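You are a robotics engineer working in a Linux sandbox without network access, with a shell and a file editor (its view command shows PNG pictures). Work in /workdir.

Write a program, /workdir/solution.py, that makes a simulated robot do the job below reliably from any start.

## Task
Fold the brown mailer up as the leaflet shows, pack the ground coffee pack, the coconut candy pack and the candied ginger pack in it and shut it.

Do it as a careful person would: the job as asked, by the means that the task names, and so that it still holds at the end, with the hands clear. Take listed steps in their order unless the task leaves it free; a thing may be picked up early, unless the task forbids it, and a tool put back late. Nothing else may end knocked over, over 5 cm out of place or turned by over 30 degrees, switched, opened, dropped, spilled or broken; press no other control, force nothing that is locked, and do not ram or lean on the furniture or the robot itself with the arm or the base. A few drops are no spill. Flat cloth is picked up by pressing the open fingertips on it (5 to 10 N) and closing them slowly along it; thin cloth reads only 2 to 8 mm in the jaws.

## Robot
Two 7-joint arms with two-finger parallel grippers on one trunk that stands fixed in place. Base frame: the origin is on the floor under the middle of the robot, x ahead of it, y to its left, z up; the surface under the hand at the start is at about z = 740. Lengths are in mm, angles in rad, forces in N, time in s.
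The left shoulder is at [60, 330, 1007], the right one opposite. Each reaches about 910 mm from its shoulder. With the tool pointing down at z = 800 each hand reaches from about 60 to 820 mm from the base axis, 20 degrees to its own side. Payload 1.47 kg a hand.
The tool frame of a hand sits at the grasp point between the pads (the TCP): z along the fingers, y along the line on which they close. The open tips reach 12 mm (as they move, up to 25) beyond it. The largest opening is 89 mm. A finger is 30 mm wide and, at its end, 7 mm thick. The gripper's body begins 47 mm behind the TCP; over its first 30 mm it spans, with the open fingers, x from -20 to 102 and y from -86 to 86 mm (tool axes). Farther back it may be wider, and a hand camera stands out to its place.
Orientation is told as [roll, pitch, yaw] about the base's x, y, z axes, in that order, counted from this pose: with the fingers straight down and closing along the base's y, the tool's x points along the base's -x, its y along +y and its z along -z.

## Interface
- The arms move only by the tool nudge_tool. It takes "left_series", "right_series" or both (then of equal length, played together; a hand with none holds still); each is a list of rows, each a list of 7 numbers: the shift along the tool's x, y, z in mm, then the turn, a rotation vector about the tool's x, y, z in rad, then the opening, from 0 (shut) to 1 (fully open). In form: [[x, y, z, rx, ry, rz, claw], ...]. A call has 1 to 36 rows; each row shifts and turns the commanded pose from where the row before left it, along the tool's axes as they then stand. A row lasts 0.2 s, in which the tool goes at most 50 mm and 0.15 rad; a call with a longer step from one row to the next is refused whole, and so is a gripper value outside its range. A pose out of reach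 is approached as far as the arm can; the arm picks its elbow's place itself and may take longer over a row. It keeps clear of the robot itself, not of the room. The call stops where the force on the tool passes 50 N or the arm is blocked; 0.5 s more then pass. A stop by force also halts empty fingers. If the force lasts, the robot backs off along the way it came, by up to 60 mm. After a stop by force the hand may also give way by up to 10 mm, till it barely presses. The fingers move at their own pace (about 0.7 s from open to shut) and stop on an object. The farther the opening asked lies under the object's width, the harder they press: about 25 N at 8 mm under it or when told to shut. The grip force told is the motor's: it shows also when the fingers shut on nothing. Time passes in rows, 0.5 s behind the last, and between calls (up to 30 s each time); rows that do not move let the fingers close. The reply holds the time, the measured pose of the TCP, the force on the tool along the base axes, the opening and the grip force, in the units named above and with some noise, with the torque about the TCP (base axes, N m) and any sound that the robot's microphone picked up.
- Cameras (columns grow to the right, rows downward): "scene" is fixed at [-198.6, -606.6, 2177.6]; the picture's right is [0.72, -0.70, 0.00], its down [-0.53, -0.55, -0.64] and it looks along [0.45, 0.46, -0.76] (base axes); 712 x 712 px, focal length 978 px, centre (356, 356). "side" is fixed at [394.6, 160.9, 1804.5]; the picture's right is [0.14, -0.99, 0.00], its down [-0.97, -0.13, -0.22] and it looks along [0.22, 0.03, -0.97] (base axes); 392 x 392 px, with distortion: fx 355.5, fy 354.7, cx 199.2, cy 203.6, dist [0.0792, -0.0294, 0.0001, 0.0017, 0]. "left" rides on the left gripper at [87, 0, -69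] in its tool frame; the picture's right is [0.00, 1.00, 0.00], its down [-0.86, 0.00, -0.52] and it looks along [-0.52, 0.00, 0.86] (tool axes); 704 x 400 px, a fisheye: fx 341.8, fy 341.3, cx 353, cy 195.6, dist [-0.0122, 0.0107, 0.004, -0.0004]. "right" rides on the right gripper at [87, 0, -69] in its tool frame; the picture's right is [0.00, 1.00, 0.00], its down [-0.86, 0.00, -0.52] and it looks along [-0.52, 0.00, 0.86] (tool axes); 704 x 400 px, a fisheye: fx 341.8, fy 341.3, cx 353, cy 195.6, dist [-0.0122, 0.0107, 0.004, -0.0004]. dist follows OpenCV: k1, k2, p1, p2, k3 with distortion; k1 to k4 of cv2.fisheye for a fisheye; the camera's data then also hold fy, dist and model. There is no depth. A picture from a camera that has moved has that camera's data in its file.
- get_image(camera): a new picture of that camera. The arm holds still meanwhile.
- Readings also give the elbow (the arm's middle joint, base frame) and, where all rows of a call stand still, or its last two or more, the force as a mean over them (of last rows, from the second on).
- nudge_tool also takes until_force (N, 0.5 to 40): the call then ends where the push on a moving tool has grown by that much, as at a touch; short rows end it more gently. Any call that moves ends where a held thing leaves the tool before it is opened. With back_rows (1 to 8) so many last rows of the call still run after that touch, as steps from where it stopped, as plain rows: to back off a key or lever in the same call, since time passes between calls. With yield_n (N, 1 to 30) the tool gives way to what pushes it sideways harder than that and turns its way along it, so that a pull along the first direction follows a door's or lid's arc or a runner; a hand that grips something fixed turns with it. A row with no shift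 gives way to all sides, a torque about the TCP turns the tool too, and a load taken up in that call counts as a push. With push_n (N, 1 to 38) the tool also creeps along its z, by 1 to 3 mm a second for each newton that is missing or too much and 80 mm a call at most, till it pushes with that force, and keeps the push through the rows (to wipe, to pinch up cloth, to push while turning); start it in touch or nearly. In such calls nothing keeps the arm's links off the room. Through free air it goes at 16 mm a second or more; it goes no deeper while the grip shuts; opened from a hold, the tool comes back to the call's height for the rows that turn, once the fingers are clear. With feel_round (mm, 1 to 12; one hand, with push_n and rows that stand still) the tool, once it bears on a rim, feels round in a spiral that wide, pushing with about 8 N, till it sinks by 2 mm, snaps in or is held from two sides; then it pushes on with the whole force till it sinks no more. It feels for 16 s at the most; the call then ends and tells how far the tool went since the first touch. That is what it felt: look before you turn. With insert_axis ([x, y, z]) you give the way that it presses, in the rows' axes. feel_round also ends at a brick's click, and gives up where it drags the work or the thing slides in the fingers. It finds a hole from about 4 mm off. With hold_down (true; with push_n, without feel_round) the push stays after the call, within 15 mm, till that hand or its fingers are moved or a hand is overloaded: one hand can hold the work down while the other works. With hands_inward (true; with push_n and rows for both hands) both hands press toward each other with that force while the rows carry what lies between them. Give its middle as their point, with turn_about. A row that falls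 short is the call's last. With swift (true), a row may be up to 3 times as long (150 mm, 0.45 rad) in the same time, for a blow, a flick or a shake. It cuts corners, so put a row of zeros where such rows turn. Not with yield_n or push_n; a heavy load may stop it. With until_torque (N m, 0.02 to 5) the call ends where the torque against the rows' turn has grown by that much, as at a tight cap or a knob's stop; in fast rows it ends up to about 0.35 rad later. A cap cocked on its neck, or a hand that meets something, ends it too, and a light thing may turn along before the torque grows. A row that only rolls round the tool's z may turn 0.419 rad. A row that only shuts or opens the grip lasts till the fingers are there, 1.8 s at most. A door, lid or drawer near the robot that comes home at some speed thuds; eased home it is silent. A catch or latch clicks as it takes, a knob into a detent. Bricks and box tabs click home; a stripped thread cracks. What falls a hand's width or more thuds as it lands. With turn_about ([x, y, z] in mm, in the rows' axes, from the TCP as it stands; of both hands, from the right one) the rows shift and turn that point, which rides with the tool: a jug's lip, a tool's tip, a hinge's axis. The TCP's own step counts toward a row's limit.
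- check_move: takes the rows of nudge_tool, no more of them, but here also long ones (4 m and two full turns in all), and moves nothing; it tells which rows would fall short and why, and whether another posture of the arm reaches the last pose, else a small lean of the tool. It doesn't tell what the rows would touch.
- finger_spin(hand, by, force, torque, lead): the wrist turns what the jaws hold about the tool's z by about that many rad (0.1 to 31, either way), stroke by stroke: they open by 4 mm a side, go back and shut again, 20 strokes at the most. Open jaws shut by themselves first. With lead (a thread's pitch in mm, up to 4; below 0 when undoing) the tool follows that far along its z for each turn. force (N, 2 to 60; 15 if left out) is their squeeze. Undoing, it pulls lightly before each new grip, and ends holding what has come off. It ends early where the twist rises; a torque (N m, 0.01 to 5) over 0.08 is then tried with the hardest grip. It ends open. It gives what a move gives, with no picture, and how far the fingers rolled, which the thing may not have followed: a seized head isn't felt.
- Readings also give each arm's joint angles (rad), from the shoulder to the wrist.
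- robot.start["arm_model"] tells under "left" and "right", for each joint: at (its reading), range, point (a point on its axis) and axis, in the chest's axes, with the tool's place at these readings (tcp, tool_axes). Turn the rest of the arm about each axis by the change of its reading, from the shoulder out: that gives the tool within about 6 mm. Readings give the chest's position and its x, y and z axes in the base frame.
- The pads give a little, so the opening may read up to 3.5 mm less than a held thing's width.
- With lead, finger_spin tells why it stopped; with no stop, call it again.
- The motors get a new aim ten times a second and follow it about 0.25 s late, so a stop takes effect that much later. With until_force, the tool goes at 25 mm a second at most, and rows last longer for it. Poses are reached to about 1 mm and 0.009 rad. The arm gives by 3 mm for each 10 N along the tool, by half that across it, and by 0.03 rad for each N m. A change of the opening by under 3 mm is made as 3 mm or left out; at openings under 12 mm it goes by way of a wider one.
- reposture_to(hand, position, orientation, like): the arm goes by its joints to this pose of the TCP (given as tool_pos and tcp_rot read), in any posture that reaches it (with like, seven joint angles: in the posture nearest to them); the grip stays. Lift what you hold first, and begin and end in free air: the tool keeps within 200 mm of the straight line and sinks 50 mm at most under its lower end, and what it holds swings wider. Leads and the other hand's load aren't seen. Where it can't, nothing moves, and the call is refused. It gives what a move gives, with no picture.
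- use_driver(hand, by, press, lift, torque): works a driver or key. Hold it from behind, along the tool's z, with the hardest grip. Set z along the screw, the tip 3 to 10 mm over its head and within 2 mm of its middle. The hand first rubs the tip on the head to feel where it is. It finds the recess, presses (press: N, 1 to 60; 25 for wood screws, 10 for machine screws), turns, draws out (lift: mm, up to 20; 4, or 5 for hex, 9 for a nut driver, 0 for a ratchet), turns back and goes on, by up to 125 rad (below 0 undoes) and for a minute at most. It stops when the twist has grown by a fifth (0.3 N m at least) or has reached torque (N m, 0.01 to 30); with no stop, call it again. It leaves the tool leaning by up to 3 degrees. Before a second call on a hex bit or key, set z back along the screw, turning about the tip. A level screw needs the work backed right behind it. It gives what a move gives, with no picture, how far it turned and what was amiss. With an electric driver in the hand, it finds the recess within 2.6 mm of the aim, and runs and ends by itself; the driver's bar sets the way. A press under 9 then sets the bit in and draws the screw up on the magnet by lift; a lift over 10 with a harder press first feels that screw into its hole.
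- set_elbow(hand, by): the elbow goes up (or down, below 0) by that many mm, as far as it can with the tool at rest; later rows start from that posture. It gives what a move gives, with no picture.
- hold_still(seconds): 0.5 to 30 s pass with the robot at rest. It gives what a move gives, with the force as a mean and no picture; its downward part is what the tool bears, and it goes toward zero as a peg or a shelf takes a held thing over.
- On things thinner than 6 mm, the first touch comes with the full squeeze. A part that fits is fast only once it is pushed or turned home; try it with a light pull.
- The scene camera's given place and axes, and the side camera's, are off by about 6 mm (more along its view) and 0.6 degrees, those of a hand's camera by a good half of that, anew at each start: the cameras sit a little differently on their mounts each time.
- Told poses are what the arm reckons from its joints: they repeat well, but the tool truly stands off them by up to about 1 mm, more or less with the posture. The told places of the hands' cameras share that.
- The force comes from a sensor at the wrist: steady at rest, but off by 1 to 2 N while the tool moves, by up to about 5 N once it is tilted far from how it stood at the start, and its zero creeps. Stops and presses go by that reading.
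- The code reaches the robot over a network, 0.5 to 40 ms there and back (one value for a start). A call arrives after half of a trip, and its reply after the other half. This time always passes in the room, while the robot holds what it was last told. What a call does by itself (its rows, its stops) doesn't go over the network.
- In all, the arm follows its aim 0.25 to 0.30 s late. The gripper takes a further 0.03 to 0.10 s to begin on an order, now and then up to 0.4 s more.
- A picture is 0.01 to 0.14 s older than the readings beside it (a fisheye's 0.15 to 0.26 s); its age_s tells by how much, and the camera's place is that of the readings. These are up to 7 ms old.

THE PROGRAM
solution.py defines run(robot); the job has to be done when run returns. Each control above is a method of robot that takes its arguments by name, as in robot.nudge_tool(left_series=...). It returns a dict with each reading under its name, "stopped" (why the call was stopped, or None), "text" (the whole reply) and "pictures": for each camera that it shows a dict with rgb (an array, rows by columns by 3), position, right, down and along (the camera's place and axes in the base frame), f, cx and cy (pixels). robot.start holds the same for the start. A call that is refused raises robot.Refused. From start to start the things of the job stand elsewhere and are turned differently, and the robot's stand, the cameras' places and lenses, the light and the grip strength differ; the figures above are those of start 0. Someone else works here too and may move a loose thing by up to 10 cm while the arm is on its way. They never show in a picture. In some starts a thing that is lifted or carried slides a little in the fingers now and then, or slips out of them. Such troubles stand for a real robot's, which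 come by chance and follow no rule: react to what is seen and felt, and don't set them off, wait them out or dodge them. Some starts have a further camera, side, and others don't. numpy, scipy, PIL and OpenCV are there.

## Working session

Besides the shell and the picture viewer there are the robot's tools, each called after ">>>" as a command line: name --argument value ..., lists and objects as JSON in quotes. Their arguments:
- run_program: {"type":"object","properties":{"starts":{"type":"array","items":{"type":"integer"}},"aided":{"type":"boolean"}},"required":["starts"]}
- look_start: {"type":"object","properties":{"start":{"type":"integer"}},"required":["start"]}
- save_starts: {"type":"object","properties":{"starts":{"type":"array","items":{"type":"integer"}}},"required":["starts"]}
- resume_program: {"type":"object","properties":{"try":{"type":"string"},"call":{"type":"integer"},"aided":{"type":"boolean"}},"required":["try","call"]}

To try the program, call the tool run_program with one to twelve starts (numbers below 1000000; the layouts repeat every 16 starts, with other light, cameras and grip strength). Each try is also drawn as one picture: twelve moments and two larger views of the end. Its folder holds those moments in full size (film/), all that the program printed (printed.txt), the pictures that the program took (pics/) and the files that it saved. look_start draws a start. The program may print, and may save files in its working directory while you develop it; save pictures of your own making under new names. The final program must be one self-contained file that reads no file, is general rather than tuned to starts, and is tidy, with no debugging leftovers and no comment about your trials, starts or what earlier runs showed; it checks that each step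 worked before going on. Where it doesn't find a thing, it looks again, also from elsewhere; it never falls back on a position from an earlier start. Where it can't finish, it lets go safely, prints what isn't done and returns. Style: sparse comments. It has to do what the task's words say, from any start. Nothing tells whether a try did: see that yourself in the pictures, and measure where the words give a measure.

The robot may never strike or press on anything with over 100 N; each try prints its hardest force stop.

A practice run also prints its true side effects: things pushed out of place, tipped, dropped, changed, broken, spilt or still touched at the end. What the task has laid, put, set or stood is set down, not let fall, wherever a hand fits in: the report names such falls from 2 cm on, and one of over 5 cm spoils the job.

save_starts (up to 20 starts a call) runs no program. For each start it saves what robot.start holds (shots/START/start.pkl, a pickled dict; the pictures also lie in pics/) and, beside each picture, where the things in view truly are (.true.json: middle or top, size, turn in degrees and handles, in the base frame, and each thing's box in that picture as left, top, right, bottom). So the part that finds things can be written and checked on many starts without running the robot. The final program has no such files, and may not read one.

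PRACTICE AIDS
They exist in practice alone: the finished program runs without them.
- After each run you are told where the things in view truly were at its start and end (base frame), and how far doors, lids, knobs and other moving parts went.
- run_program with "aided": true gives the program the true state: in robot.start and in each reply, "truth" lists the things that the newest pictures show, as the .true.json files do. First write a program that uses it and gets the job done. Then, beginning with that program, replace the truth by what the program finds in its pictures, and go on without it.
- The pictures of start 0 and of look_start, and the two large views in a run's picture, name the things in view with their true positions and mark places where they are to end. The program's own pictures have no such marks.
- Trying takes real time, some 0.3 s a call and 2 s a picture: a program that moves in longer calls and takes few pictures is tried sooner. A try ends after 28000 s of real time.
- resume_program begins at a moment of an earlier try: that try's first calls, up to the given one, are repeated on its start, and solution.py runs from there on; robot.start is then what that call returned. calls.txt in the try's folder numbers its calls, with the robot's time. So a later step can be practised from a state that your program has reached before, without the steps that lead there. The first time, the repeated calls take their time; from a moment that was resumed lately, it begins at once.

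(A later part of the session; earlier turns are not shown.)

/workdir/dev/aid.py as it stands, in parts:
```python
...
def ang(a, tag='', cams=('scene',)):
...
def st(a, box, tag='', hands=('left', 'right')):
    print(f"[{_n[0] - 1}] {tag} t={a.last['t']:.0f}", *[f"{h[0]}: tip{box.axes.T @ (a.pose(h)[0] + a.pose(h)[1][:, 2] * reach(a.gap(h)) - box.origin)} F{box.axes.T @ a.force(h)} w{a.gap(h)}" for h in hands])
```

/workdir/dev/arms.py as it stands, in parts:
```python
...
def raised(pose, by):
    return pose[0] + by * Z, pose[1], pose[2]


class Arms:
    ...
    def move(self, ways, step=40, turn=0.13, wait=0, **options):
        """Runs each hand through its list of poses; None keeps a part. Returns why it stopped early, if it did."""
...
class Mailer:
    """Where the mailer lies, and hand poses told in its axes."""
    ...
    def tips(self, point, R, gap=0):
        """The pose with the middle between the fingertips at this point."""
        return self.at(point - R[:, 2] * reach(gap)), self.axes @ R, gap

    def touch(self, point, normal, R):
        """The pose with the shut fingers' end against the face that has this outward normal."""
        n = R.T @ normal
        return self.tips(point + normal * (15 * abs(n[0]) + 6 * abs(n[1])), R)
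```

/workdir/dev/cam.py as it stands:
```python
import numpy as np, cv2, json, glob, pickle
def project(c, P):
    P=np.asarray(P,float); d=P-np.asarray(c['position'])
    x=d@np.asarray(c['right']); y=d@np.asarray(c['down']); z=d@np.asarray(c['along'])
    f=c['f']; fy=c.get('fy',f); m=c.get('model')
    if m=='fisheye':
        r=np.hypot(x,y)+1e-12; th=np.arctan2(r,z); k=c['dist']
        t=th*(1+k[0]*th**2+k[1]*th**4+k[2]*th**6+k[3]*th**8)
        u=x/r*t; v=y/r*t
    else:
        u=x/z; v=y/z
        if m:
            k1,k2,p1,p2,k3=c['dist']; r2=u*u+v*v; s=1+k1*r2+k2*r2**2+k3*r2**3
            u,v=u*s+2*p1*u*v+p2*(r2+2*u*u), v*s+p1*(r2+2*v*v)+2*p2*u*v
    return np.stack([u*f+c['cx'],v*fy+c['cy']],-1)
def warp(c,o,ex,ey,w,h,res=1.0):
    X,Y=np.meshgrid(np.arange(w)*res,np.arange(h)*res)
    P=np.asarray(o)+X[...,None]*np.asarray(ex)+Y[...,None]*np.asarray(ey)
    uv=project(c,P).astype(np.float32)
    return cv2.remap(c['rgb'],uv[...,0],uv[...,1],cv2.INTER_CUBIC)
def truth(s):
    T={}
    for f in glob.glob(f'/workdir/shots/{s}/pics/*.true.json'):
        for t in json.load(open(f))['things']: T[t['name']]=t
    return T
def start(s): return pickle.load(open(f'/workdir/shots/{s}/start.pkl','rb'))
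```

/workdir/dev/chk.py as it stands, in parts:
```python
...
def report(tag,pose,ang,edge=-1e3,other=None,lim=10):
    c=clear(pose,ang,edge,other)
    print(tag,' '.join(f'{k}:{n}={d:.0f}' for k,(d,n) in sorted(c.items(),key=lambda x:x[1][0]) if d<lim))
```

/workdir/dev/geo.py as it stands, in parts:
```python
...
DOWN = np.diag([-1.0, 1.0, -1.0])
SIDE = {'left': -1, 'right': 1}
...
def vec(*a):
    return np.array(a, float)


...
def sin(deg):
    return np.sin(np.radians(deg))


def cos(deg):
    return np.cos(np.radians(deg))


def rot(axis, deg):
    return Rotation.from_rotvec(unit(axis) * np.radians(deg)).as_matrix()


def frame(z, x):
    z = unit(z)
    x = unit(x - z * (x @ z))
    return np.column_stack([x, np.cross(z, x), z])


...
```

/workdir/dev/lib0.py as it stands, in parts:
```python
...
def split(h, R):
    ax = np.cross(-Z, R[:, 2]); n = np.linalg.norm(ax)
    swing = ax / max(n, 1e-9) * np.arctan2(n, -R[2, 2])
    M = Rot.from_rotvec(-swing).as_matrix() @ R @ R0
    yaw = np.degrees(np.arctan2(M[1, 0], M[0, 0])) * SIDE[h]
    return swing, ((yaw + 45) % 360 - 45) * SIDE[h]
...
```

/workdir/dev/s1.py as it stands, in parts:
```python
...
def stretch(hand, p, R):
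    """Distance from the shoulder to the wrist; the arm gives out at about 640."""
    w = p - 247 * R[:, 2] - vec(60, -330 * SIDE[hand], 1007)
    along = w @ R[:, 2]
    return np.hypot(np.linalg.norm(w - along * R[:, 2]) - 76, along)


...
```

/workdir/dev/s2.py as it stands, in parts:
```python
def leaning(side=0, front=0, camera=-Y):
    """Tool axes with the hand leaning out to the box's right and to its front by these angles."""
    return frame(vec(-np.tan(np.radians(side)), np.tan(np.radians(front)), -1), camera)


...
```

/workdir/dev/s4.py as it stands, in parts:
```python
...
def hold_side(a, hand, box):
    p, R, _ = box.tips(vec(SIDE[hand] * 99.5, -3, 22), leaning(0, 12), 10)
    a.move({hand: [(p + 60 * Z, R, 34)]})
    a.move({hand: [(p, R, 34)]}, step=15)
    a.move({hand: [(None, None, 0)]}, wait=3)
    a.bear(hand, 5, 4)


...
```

>>> resume_program --try "033_start7" --call 259 --aided true

```text
start 7: the program ran to its end; ended at 461 s after 59 calls; force stops 0; side effects: none; picture: runs/035_start7/film.png
truly, at the start (base frame, mm): brown mailer middle [572.0, 72.0, 741.0], turned -87.0 degrees; ground coffee pack middle [580.0, 370.0, 751.0], turned 35.0 degrees; brown mailer inside top [576.0, 72.0, 743.0], turned -87.0 degrees; coconut candy pack middle [694.0, -144.0, 751.0], turned -159.0 degrees; candied ginger pack middle [524.0, -211.0, 751.0], turned 161.0 degrees; brown mailer left inner wall middle [564.0, 261.0, 741.0], turned to 0.0 degrees (shut 90.0, open 0.0); brown mailer left wall top middle [565.0, 232.0, 741.0], turned to -0.0 degrees (shut 90.0, open 0.0); brown mailer left back ear middle [644.0, 198.0, 741.0], turned to 0.0 degrees (shut 90.0, open 0.0); brown mailer left outer wall middle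 [567.0, 202.0, 741.0], turned to -0.0 degrees (shut 90.0, open 0.0); brown mailer left lid wing middle [722.0, 190.0, 741.0], turned to 0.0 degrees (shut 90.0, open 0.0); brown mailer left front ear middle [490.0, 191.0, 741.0], turned to -0.0 degrees (shut 90.0, open 0.0); brown mailer back wall middle [650.0, 76.0, 741.0], turned to -0.0 degrees (shut 90.0, open 0.0); brown mailer lid middle [727.0, 79.0, 741.0], turned to -0.0 degrees (shut 90.0, open 0.0); brown mailer front wall middle [495.0, 69.0, 741.0], turned to 0.0 degrees (shut 90.0, open 0.0); brown mailer right front ear middle [501.0, -53.0, 741.0], turned to -0.0 degrees (shut 90.0, open 0.0); brown mailer tuck flap middle [799.0, 82.0, 741.0], turned to -0.0 degrees (shut 90.0, open 0.0)
truly, at the end (base frame, mm): brown mailer middle [505.0, 1.0, 741.0], turned -90.0 degrees; ground coffee pack middle [580.0, 370.0, 751.0], turned 35.0 degrees; brown mailer inside top [509.0, 1.0, 743.0], turned -90.0 degrees; coconut candy pack middle [630.0, -420.0, 751.0], turned -159.0 degrees; candied ginger pack middle [520.0, -419.0, 751.0], turned 161.0 degrees; brown mailer left wall top middle [505.0, 101.0, 794.0], turned to 92.6 degrees (shut 90.0, open 0.0); brown mailer left lid wing middle [555.0, 112.0, 845.0], turned to -0.2 degrees (shut 90.0, open 0.0); brown mailer left inner wall middle [505.0, 97.0, 768.0], turned to 86.6 degrees (shut 90.0, open 0.0); brown mailer left outer wall middle [505.0, 104.0, 768.0], turned to 89.5 degrees (shut 90.0, open 0.0); brown mailer left front ear middle [476.0, 101.0, 766.0], turned to 89.4 degrees (shut 90.0, open 0.0); brown mailer right wall top middle [505.0, -100.0, 794.0], turned to 94.1 degrees (shut 90.0, open 0.0); brown mailer right inner wall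 middle [505.0, -96.0, 768.0], turned to 85.1 degrees (shut 90.0, open 0.0); brown mailer right outer wall middle [505.0, -103.0, 768.0], turned to 89.5 degrees (shut 90.0, open 0.0); brown mailer lid middle [555.0, 0.0, 844.0], turned to 0.6 degrees (shut 90.0, open 0.0); brown mailer right lid wing middle [554.0, -111.0, 845.0], turned to 1.3 degrees (shut 90.0, open 0.0); brown mailer front wall middle [454.0, 1.0, 768.0], turned to 90.5 degrees (shut 90.0, open 0.0)
truly, parts that move: brown mailer left inner wall turns from 90 (shut) to 0 (open) degrees: 0 at the start, 0 to 108.8 on the way, 86.6 at the end; brown mailer left wall top turns from 90 (shut) to 0 (open) degrees: -0 at the start, -0 to 94.1 on the way, 92.6 at the end; brown mailer left back ear turns from 90 (shut) to 0 (open) degrees: 0 at the start, 0 to 89.7 on the way, 89.5 at the end; brown mailer left outer wall turns from 90 (shut) to 0 (open) degrees: -0 at the start, -0 to 90.5 on the way, 89.5 at the end; brown mailer left lid wing turns from 90 (shut) to 0 (open) degrees: 0 at the start, -0.2 to 0 on the way, -0.2 at the end; brown mailer left front ear turns from 90 (shut) to 0 (open) degrees: -0 at the start, -0 to 89.4 on the way, 89.4 at the end; brown mailer back wall turns from 90 (shut) to 0 (open) degrees: -0 at the start, -0 to 91.2 on the way, 90.5 at the end; brown mailer lid turns from 90 (shut) to 0 (open) degrees: -0 at the start, -0 to 0.6 on the way, 0.6 at the end
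[1]  (chain 92) 459 22 741 -78 0 liw=85 low=90 lwt=94 rbe=86 rfe=89 rlw=1
[14] held t=401 l: tip[-99.5  -3.   21.4] F[-1.4 -0.3  4.7] w9.7 r: tip[100.4   5.   78.5] F[ 0.1  0.3 -0.2] w30.0
[15]  460 21 742 -78 0 bw=91 fw=91 liw=87 low=90 lwt=94 rbe=86 rfe=89 rlw=1
[17] carried t=406 l: tip[-74.6  28.9  21.6] F[-1.  -0.6  4. ] w9.7 r: tip[230.  -39.8 130.5] F[-0.5  0.6 -0.2] w0.0
[18] carried 456 1 742 -102 0 bw=91 fw=91 liw=87 low=90 lwt=94 rbe=86 rlw=1
[21] raised t=419 l: tip[-100.8   -3.7   21.3] F[-1.3 -0.2  4.4] w9.7 r: tip[110.4  -2.6  97. ] F[ 0.6  0.  -0.1] w0.0
[22]  (chain 91) 456 1 742 -102 0 fw=91 liw=86 low=90 lwt=94 rbe=89 rfe=89 riw=6 rlw=1 row=86 rwt=6
[24] tipped t=428 r: tip[76.9 -3.5 56.9] F[-0.3  0.3  2.3] w0.0
[25]  (chain 92) 456 1 742 -102 0 liw=86 low=90 lwt=94 rbe=90 rfe=90 riw=7 rlw=1 row=90 rwt=90
[27] rolled t=435 r: tip[90.2 -3.3 30.1] F[-0.9  0.6  1.4] w38.4
[29]  (chain 91) 455 0 742 -102 0 fw=91 liw=86 low=90 lwt=94 rbe=89 rfe=89 riw=49 rlw=1 row=87 rwt=88
[30] pinched t=437 r: tip[93.2 -2.7 23.2] F[ 1.  -0.2 12.9] w22.0
[31]  (chain 91) 456 2 741 -102 0 lbe=90 liw=86 low=90 lwt=94 rbe=89 rfe=89 riw=61 rlw=1 row=89 rwt=98
  [33] note: ['heard: click']
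[35] wrung t=443 r: tip[101.6  -2.6  23.4] F[ 5.2 -1.3 26.7] w16.0
[36]  (chain 92) 456 2 742 -102 0 lbe=90 liw=86 low=90 lwt=94 rbe=90 rfe=90 riw=100 rlw=1 row=90 rwt=80
[40] released (chain 91) 455 1 742 -102 0 fw=90 liw=86 low=90 lwt=94 rbe=90 rfe=89 riw=99 rlw=1 row=90 rwt=80
[46] pressed, clicks 1 t=454 r: tip[97.3 -0.1 58. ] F[ 1.4  1.6 21.1] w0.0
[47]  (chain 91) 455 1 742 -102 0 fw=90 liw=86 low=90 lwt=94 rbe=90 rfe=90 riw=85 rlw=1 row=90 rwt=94
[51] right side (chain 91) 455 1 742 -102 0 fw=90 liw=86 low=90 lwt=94 rbe=89 rfe=89 riw=85 rlw=1 row=90 rwt=94
[52] carried t=458 l: tip[-107.3   25.1   20.9] F[-0.4 -1.3  2.6] w9.7 r: tip[96.8  0.6 87.6] F[-0.1  0.1 -0.3] w0.0
[53] carried 505 0 742 -90 0 bw=90 fw=90 liw=86 low=90 lwt=94 rfe=89 riw=85 rlw=1 row=90 rwt=94
[59] end (chain 91) 505 1 741 -90 0 fw=90 lfe=89 liw=87 low=90 lwt=93 rfe=89 riw=85 rlw=1 row=90 rwt=94
```

```bash
cd /workdir/dev
cat > s5.py <<'EOF'


def round_wing(box, s, angle):
    side, front = (np.interp(angle, (0, 50, 90, 130, 160), values) for values in ((35, 35, 20, 5, 0), (0, 10, 18, 22, 25)))
    along, normal = vec(s * cos(angle), -sin(angle), 0), vec(s * sin(angle), cos(angle), 0)
    return box.touch(vec(s * 92, 52, 112) + 38 * along + 1.5 * normal, normal, leaning(s * side, front))


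def fold_wing(a, hand, box, most=170):
    s = SIDE[hand]
    first = round_wing(box, s, -20)
    aside = first[0] + box.axes @ vec(s * 40, 0, 0), *first[1:]
    a.move({hand: [raised(aside, 40), aside]})
    a.move({hand: [round_wing(box, s, t) for t in [*range(-20, most, 10), most]]}, step=8, wait=15); st(a, box, 'wing'); ang(a, cams=('scene', hand))
    a.move({hand: [round_wing(box, s, t) for t in range(most, 69, -10)] + [box.tips(vec(s * 160, -20, 150), leaning(s * 20, 10))]}, step=12)


def lid_point(lid, tuck, along_lid, along_tuck=0, out=0):
    """A point of the lid, or of the tuck, that far outside its middle plane."""
    last = lid + tuck if along_tuck else lid
    return (vec(0, 52, 54.5) + along_lid * vec(0, -sin(lid), cos(lid)) + along_tuck * vec(0, -sin(last), cos(last))
            + out * vec(0, cos(last), sin(last)))


def on_tuck(box, lid, tuck, gap, r=22):
    R = rot(X, lid + tuck) @ frame(-Z, X)
    return box.tips(30 * X + lid_point(lid, tuck, 99, r), R, 3)[:2] + (gap,)


def crease_tuck(a, hand, box):
    a.move({hand: [on_tuck(box, 0, 0, 40, 75)]})
    a.move({hand: [on_tuck(box, 0, 0, 40)]}, step=15)
    a.move({hand: [(None, None, 0)]}, wait=3); st(a, box, 'tuck gripped'); ang(a)
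    a.move({hand: [on_tuck(box, -t / 7.5, t, 0) for t in range(0, 113, 7)]}, step=10, wait=35); st(a, box, 'tuck bent'); ang(a)
    a.move({hand: [on_tuck(box, t / 3 - 15, 112 - t, 0) for t in range(0, 46, 5)]}, step=10)
    a.move({hand: [(None, None, 30)]}, wait=2)
    a.move({hand: [on_tuck(box, 0, 67, 30, 70)]}, step=15)


def astride(box, lid, tuck, along_lid, r=28, loose=0):
    """The jaws astride the edge between lid and tuck, one fingertip on each."""
    rear, front = lid_point(lid, tuck, along_lid, 0, 1.5), lid_point(lid, tuck, 99, r, 1.5)
    across = rear - front
    R = frame(np.cross(across, X), X)
    return box.tips((rear + front) / 2 - loose * R[:, 2], R, np.linalg.norm(across) + 2 * loose)
EOF
python3 - <<'EOF'
s=open('s4.py').read()
s=s.replace("""    p, R, _ = box.tips(vec(SIDE[hand] * 99.5, -3, 22), leaning(0, 12), 10)
    a.move({hand: [(p + 60 * Z, R, 34)]})
    a.move({hand: [(p, R, 34)]}, step=15)""","""    p, R, _ = box.tips(vec(SIDE[hand] * 99.5, -15, 34), leaning(0, 20), 10)
    a.move({hand: [(p - 50 * R[:, 2], R, 28)]})
    a.move({hand: [(p, R, 28)]}, step=15)""")
open('s4.py','w').write(s)
EOF
cat > t5.py <<'EOF'
from chk import *
for f in 'arms s1 s2 s4 s5'.split(): exec(open(f+'.py').read())
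box=Mailer(0,0,0); box.origin=vec(0,0,0)
A={'front':90,'back':90}
for sd_ in SIDE:
    for n in ('front ear','back ear','outer','top','inner'): A[f'{sd_} {n}']=90
G=box.tips(vec(-99.5,-15,34),leaning(0,20),10)
report('holder',G,{**A,'left wing':90},lim=25)
report('holder',G,{**A,'left wing':80,'lid':8},lim=25)
for t in (-20,0,30,60,90,120,145,165): report(f'w{t}',round_wing(box,1,t),{**A,'left wing':90,'right wing':max(t,0)},other=G,lim=14)
B={**A,'left wing':90,'right wing':90}
for t in (0,28,56,84,112): report(f't{t}',on_tuck(box,-t/7.5,t,3),{**B,'lid':-t/7.5,'tuck':t},other=G,lim=25)
for lid,t,s in ((0,67,86),(0,90,80),(20,105,75),(45,108,62),(60,108,55),(70,108,55)):
    P=astride(box,lid,t,s); report(f'a{lid} gap {P[2]:.0f} lean {np.degrees(np.arctan2(P[1][1,2],-P[1][2,2])):.0f}',P,{**B,'lid':lid,'tuck':t},lim=14)
EOF
python3 t5.py; python3 - <<'EOF'
import sys; sys.path.insert(0,'/workdir/dev')
from cam import *
from geo import *
exec(open('/workdir/dev/arms.py').read()); exec(open('/workdir/dev/s1.py').read())
for s in range(16):
    T=truth(s); m=T['brown mailer']
    o=[]
    for n in ('ground coffee pack','coconut candy pack','candied ginger pack'):
        if n not in T: o.append('-'); continue
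        c=T[n]['centre']; p=vec(c[0],c[1],770)
        o.append(f"({c[0]:.0f},{c[1]:.0f},{T[n]['yaw']:.0f}|{min(stretch(h,p,DOWN) for h in SIDE):.0f})")
    print(s,m['centre'][:2],m['yaw'],*o)
EOF
```

```text
holder tip-:left inner=-0 tip+:left outer=0 rib+:left outer=0 rib-:left inner=0 body:left wing=12 bbox:left wing=18
holder tip-:left inner=-0 tip+:left outer=0 rib+:left outer=0 rib-:left inner=0 body:left wing=5 knk+:left wing=19 knk-:left wing=19 bbox:left wing=20
w-20 rib+:right wing=13 rib-:right wing=13 tip+:right wing=13 tip-:right wing=13
w0 rib+:right wing=-0 rib-:right wing=-0 tip+:right wing=-0 tip-:right wing=-0
w30 tip+:right wing=1 rib+:right wing=1 tip-:right wing=3 rib-:right wing=8
w60 tip+:right wing=0 rib+:right wing=3 tip-:right wing=5 rib-:right wing=13
w90 tip+:right wing=0 rib+:right wing=1 tip-:right wing=6 rib-:right wing=12
w120 rib+:right wing=0 tip+:right wing=1 tip-:right wing=5 rib-:right wing=10
w145 tip+:right wing=1 rib+:right wing=2 tip-:right wing=4 rib-:right wing=9
w165 tip+:right wing=1 tip-:right wing=2 rib+:right wing=5 rib-:right wing=8
t0 tip-:tuck=-0 rib-:tuck=-0 tip+:tuck=0 rib+:tuck=0
t28 tip-:tuck=-0 rib-:tuck=-0 rib+:tuck=0 tip+:tuck=0
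t56 tip-:tuck=-0 rib-:tuck=-0 tip+:tuck=0 rib+:tuck=0 bbox:o.body=22
t84 tip+:tuck=-0 rib+:tuck=-0 tip-:tuck=-0 rib-:tuck=0 bbox:o.body=20
t112 tip+:tuck=-0 rib+:tuck=-0 tip-:tuck=0 rib-:tuck=0 bbox:o.body=20 body:front=24
a0 gap 37 lean -43 tip+:tuck=-0 tip-:lid=1 rib-:lid=11
a0 gap 36 lean -35 tip-:lid=-0 tip+:tuck=0 rib-:lid=9 rib+:tuck=13
a20 gap 34 lean -12 tip+:tuck=0 tip-:lid=0 rib-:lid=9 rib+:tuck=11
a45 gap 41 lean -1 tip+:tuck=-0 tip-:lid=1 rib+:tuck=7 rib-:lid=12
a60 gap 47 lean 8 tip+:tuck=0 tip-:lid=0 rib+:tuck=6 rib-:lid=13
a70 gap 47 lean 18 tip+:tuck=0 tip-:lid=0 rib+:tuck=6 rib-:lid=13
0 [550.0, 61.0] -67.0 (597,452,20|475) (620,-225,-167|494) (812,-37,159|731)
1 [334.0, -13.0] -78.0 (422,334,89|286) (641,-224,40|515) (380,-297,-35|246)
2 [614.0, 119.0] -80.0 (720,360,70|585) (668,-252,176|537) (650,-348,-26|514)
3 [579.0, -25.0] -100.0 (772,155,94|657) (681,-295,81|546) (760,-416,-57|629)
4 [544.0, 13.0] -63.0 (581,308,102|446) (591,-294,-63|456) (718,-229,-77|590)
5 [612.0, 123.0] 13.0 (626,475,-90|508) (710,-220,70|583) (638,-69,-73|558)
6 [685.0, -60.0] 104.0 (687,341,26|551) (880,-351,-165|744) (668,-361,-4|533)
7 [572.0, 72.0] -87.0 (580,370,35|446) (694,-144,-159|585) (524,-211,161|403)
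8 [604.0, -128.0] -128.0 (624,220,-49|499) (612,-358,166|477) (644,-491,-43|530)
9 [650.0, -45.0] 89.0 (547,319,15|411) (457,-234,-149|333) (655,-343,124|519)
10 [675.0, 28.0] 63.0 (558,272,116|425) (557,-300,85|422) (822,-378,47|688)
11 [552.0, 119.0] -135.0 (494,332,-118|358) (538,-194,68|421) (682,-264,18|550)
12 [518.0, -87.0] -87.0 (441,233,163|317) (475,-390,-26|343) (602,-340,120|466)
13 [582.0, 19.0] -101.0 (569,350,164|434) (636,-279,-58|502) (728,-189,103|607)
14 [459.0, -26.0] -96.0 (480,271,76|348) (561,-276,-162|428) (761,-184,12|640)
15 [633.0, 36.0] 152.0 (574,273,92|441) (601,-257,100|470) (483,-292,-99|349)
```

```bash
cd /workdir && ls dev && cat dev/mk.sh && cat dev/geo.py dev/arms.py dev/aid.py
```

```text
aid.py
arms.py
cam.py
chk.py
e1.py
e10.py
e11.py
e12.py
e13.py
e14.py
e15.py
e16.py
e17.py
e18.py
e19.py
e2.py
e20.py
e21.py
e22.py
e23.py
e3.py
e4.py
e5.py
e6.py
e7.py
e8.py
e9.py
geo.py
grip.py
lib0.py
mk.sh
mont.py
s1.py
s2.py
s3.py
s4.py
s5.py
t1.py
t2.py
t3.py
t4.py
t5.py
#!/bin/bash
cd /workdir/dev; cat "$@" > ../solution.py; python3 -m py_compile ../solution.py && echo ok
import re

import cv2
import numpy as np
from scipy import ndimage, optimize
from scipy.spatial.transform import Rotation

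X, Y, Z = np.eye(3)
DOWN = np.diag([-1.0, 1.0, -1.0])
SIDE = {'left': -1, 'right': 1}
OTHER = {'left': 'right', 'right': 'left'}
TABLE = 740.0
JAWS = 88.9


def vec(*a):
    return np.array(a, float)


def unit(v):
    return np.asarray(v, float) / np.linalg.norm(v)


def sin(deg):
    return np.sin(np.radians(deg))


def cos(deg):
    return np.cos(np.radians(deg))


def rot(axis, deg):
    return Rotation.from_rotvec(unit(axis) * np.radians(deg)).as_matrix()


def frame(z, x):
    z = unit(z)
    x = unit(x - z * (x @ z))
    return np.column_stack([x, np.cross(z, x), z])


def reach(gap):
    """How far the fingertips stand out beyond the TCP at this opening."""
    return np.sqrt(55 ** 2 - (gap / 2 - 9) ** 2) - 29.95


# The mailer's own axes: x along the box, y towards the lid, z up from the table.
def _panels():
    def both(half):
        return half + [(-u, v) for u, v in half[::-1]]

    panels = {
        'base': (None, vec(0, 0, 0), X, both([(103, -52), (103, 52)])),
        'front': ('base', vec(0, -52, 1.5), -X, both([(0, -94), (7, -97), (10, -105), (100, -105), (100, -52)])),
        'back': ('base', vec(0, 52, 1.5), X, both([(100, 52), (100, 105)])),
        'lid': ('back', vec(0, 105, 1.5), X, both([(92, 105), (92, 204)])),
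        'tuck': ('lid', vec(0, 204, 1.5), X, both([(90, 204), (90, 235), (85, 247), (73, 252)])),
    }
    ear = [(100, 54), (146, 54), (149, 57), (149, 89), (123, 103), (100, 104)]
    wing = [(92, 107), (107, 110), (122, 122), (134, 140), (140, 156), (140, 182), (92, 198)]
    for side, s in SIDE.items():
        for name, parent, outline in (
                ('front ear', 'front', [(u, -v) for u, v in ear]),
                ('back ear', 'back', ear),
                ('wing', 'lid', wing),
                ('outer', 'base', [(103, -53), (156, -53), (156, 53), (103, 53)]),
                ('top', side + ' outer', [(156, -53), (163, -53), (163, 53), (156, 53)]),
                ('inner', side + ' top', [(163, -47), (215, -45), (215, 45), (163, 47)])):
            panels[f'{side} {name}'] = (parent, vec(s * outline[0][0], 0, 1.5), -s * Y, [(s * u, v) for u, v in outline])
    return panels


PANELS = _panels()


def folded(angles):
    """Turn and shift of each panel for these fold angles."""
    out = {}
    for name, (parent, hinge, axis, _) in PANELS.items():
        R, t = out.get(parent, (np.eye(3), np.zeros(3)))
        turn = rot(axis, angles.get(name, 0))
        out[name] = R @ turn, t + R @ (hinge - turn @ hinge)
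    return out


class Trouble(Exception):
    pass


def swing_and_yaw(hand, R):
    """Splits an orientation into a tilt and a yaw that lies in this wrist's range."""
    axis = np.cross(-Z, R[:, 2])
    size = np.linalg.norm(axis)
    swing = axis / max(size, 1e-9) * np.arctan2(size, -R[2, 2])
    M = Rotation.from_rotvec(-swing).as_matrix() @ R @ DOWN
    yaw = -SIDE[hand] * np.degrees(np.arctan2(M[1, 0], M[0, 0]))
    return swing, -SIDE[hand] * ((yaw + 45) % 360 - 45)


def blend(hand, Ra, Rb, t):
    (sa, ya), (sb, yb) = swing_and_yaw(hand, Ra), swing_and_yaw(hand, Rb)
    return Rotation.from_rotvec(sa + (sb - sa) * t).as_matrix() @ rot(Z, ya + (yb - ya) * t) @ DOWN


def raised(pose, by):
    return pose[0] + by * Z, pose[1], pose[2]


class Arms:
    """Moves the hands through poses (place, axes, opening in mm) given in the base frame."""

    def __init__(self, robot):
        self.robot = robot
        self.last, self.clicks = {}, 0
        self.note(robot.start)
        self.aim = {h: (*self.pose(h), min(self.gap(h), JAWS)) for h in SIDE}
        self.holding = set()

    def note(self, reply):
        self.last = {**self.last, **reply}
        self.clicks += 'click' in reply.get('text', '').partition('heard:')[2].partition('\n')[0]
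        return reply

    def pose(self, hand):
        turn = Rotation.from_euler('xyz', self.last[hand + '_tcp_rot']).as_matrix()
        return vec(*self.last[hand + '_tool_pos']), turn @ DOWN

    def gap(self, hand):
        return self.last[hand + '_gripper_width']

    def force(self, hand):
        return vec(*self.last[hand + '_wrist_force'])

    def picture(self, camera):
        return self.note(self.robot.get_image(camera=camera))['pictures'][camera]

    def _poses(self, ways, step, turn):
        poses = {h: [self.aim[h]] for h in ways}
        for i in range(max(map(len, ways.values()))):
            legs, n = {}, 1
            for h, way in ways.items():
                a = poses[h][-1]
                b = [old if new is None else new for old, new in zip(a, way[min(i, len(way) - 1)])]
                turns = [blend(h, a[1], b[1], t) for t in np.linspace(0, 1, 5)]
                angle = 4 * max(Rotation.from_matrix(p.T @ q).magnitude() for p, q in zip(turns, turns[1:]))
                n = max(n, np.linalg.norm(b[0] - a[0]) / step, angle / turn)
                legs[h] = a, b
            n = int(np.ceil(n - 1e-6))
            for h, (a, b) in legs.items():
                poses[h] += [(a[0] + (b[0] - a[0]) * k / n, blend(h, a[1], b[1], k / n), b[2]) for k in range(1, n + 1)]
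        return {h: p[1:] for h, p in poses.items()}

    def move(self, ways, step=40, turn=0.13, wait=0, **options):
        """Runs each hand through its list of poses; None keeps a part. Returns why it stopped early, if it did."""
        ways = {**{h: [(None, None, None)] for h in self.holding}, **ways}
        poses = {h: p + p[-1:] * wait for h, p in self._poses(ways, step, turn).items()}
        done, total, again = 0, len(next(iter(poses.values()))), 3
        while done < total:
            series = {}
            for h, p in poses.items():
                run = [self.aim[h]] + p[done:done + 36]
                series[h + '_series'] = [
                    [*map(float, a[1].T @ (b[0] - a[0])), *map(float, Rotation.from_matrix(a[1].T @ b[1]).as_rotvec()),
                     float(np.clip(b[2] / JAWS, 0, 1))] for a, b in zip(run, run[1:])]
            reply = self.note(self.robot.nudge_tool(**series, **options))
            why = reply['stopped'] or next((s for s in reply['text'].split('\n') if 'out of reach' in s), None)
            if not why:
                done = min(done + 36, total)
                self.aim.update({h: p[done - 1] for h, p in poses.items()})
                continue
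            found = re.search(r'row (\d+)', why)
            row = min(done + int(found.group(1)) - 1, total - 1) if found else done
            for h, p in poses.items():
                self._resync(h, p[row][2])
            if 'held thing' not in why or not again:
                return why
            done, again = max(row - 1, 0), again - 1
        for h in poses:
            if 'push_n' in options:
                self._resync(h, self.aim[h][2])
            elif h not in self.holding and np.linalg.norm(self.force(h)) < 1:
                (p, R, gap), (seen, axes) = self.aim[h], self.pose(h)
                self.aim[h] = p + 0.6 * (seen - p), blend(h, R, axes, 0.5), gap
        return None

    def _resync(self, hand, gap):
        (p, R), F = self.pose(hand), self.force(hand)
        self.aim[hand] = p - F * vec(0.15, 0.15, 0.3) * (np.linalg.norm(F) > 2), R, gap

    def wait(self, seconds):
        self.move({h: [(None, None, None)] for h in SIDE}, wait=int(seconds * 5))

    def bear(self, hand, push, most=30, zero=0):
        """Sinks the hand, by that many mm at most, till it pushes straight down with this force."""
        self.holding.add(hand)
        start = self.aim[hand][0]
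        outward = unit((start - vec(60, -330 * SIDE[hand], 0)) * vec(1, 1, 0))
        for _ in range(12):
            p, F = self.aim[hand][0], self.force(hand) - zero
            down = min(0.3 * (push - F[2]), 5, most - start[2] + p[2])
            if abs(down) < 0.04 * push:
                return abs(F[2] - push) < 0.2 * push
            self.move({hand: [(p - down * (Z + 0.28 * outward) + 0.1 * F * vec(1, 1, 0), None, None)]}, step=2.5, wait=1)
        return False

    def press(self, hand, pose, push):
        """Sets the fingertips down at this pose and presses straight down."""
        self.move({hand: [raised(pose, 3)]}, wait=1)
        zero = self.force(hand)
        self.move({hand: [pose]})
        return self.bear(hand, push, 0.3 * push + 8, zero)

    def lift(self, hand, by=40):
        """Ends a press and raises the hand."""
        p, R = self.pose(hand)
        self.move({hand: [(p + Z, None, None)]}, step=4)
        self.holding.discard(hand)
        self.move({hand: [(p + by * Z, None, None)]})


class Mailer:
    """Where the mailer lies, and hand poses told in its axes."""

    def __init__(self, x, y, yaw):
        self.origin, self.yaw, self.axes = vec(x, y, TABLE), yaw, rot(Z, yaw)

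    def at(self, point):
        return self.origin + self.axes @ point

    def tips(self, point, R, gap=0):
        """The pose with the middle between the fingertips at this point."""
        return self.at(point - R[:, 2] * reach(gap)), self.axes @ R, gap

    def touch(self, point, normal, R):
        """The pose with the shut fingers' end against the face that has this outward normal."""
        n = R.T @ normal
        return self.tips(point + normal * (15 * abs(n[0]) + 6 * abs(n[1])), R)


np.set_printoptions(precision=1, suppress=True, linewidth=200)
TRUTH = {}
_note = Arms.note
_move = Arms.move
_n = [0]


def _noted(self, reply):
    _n[0] += 1
    tr = reply.get('truth') or []
    if isinstance(tr, dict): tr = tr['things']
    self.fresh = [t['name'].replace('brown mailer ', '') for t in tr]
    for n, t in zip(self.fresh, tr): TRUTH[n] = t
    if 'text' in reply and _n[0] > 1:
        ex = [l for l in reply['text'].split('\n') if not l.startswith(('t:', 'left_', 'right_', 'chest', 'stopped')) and 'allow a turn' not in l and 'picture' not in l and 'stops so far' not in l and l.strip() not in ('', 'taken')]
        if ex: print(f'  [{_n[0] - 1}] note:', [e[:150] for e in ex])
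        if reply.get('stopped') and 'as was asked' not in reply['stopped']: print(f'  [{_n[0] - 1}] stop:', reply['stopped'][:100])
    return _note(self, reply)


Arms.note = _noted


def true_box():
    m = TRUTH['brown mailer']
    return Mailer(*m['centre'][:2], m['yaw'])


def ang(a, tag='', cams=('scene',)):
    fr = set()
    for c in cams: a.picture(c); fr |= set(a.fresh)
    m = TRUTH['brown mailer']
    ab = lambda n: ''.join(w[0] for w in n.split())
    w = [n for n in fr if 'wing' in n]
    if w and 'back wall' not in fr:
        b = true_box(); q = b.axes.T @ (vec(*TRUTH[w[0]]['pivot']) - b.origin); tag += f' (chain {np.degrees(np.arctan2(q[2] - 1.5, q[1] - 52)):.0f})'
    print(f'[{_n[0] - 1}]', tag, *map(int, m['centre']), int(m['yaw']), m['tilt'], *[f"{ab(n)}={TRUTH[n]['now']:.0f}" for n in sorted(fr) if 'now' in TRUTH[n] and abs(TRUTH[n]['now']) > 1])
    return true_box()


def st(a, box, tag='', hands=('left', 'right')):
    print(f"[{_n[0] - 1}] {tag} t={a.last['t']:.0f}", *[f"{h[0]}: tip{box.axes.T @ (a.pose(h)[0] + a.pose(h)[1][:, 2] * reach(a.gap(h)) - box.origin)} F{box.axes.T @ a.force(h)} w{a.gap(h)}" for h in hands])
```

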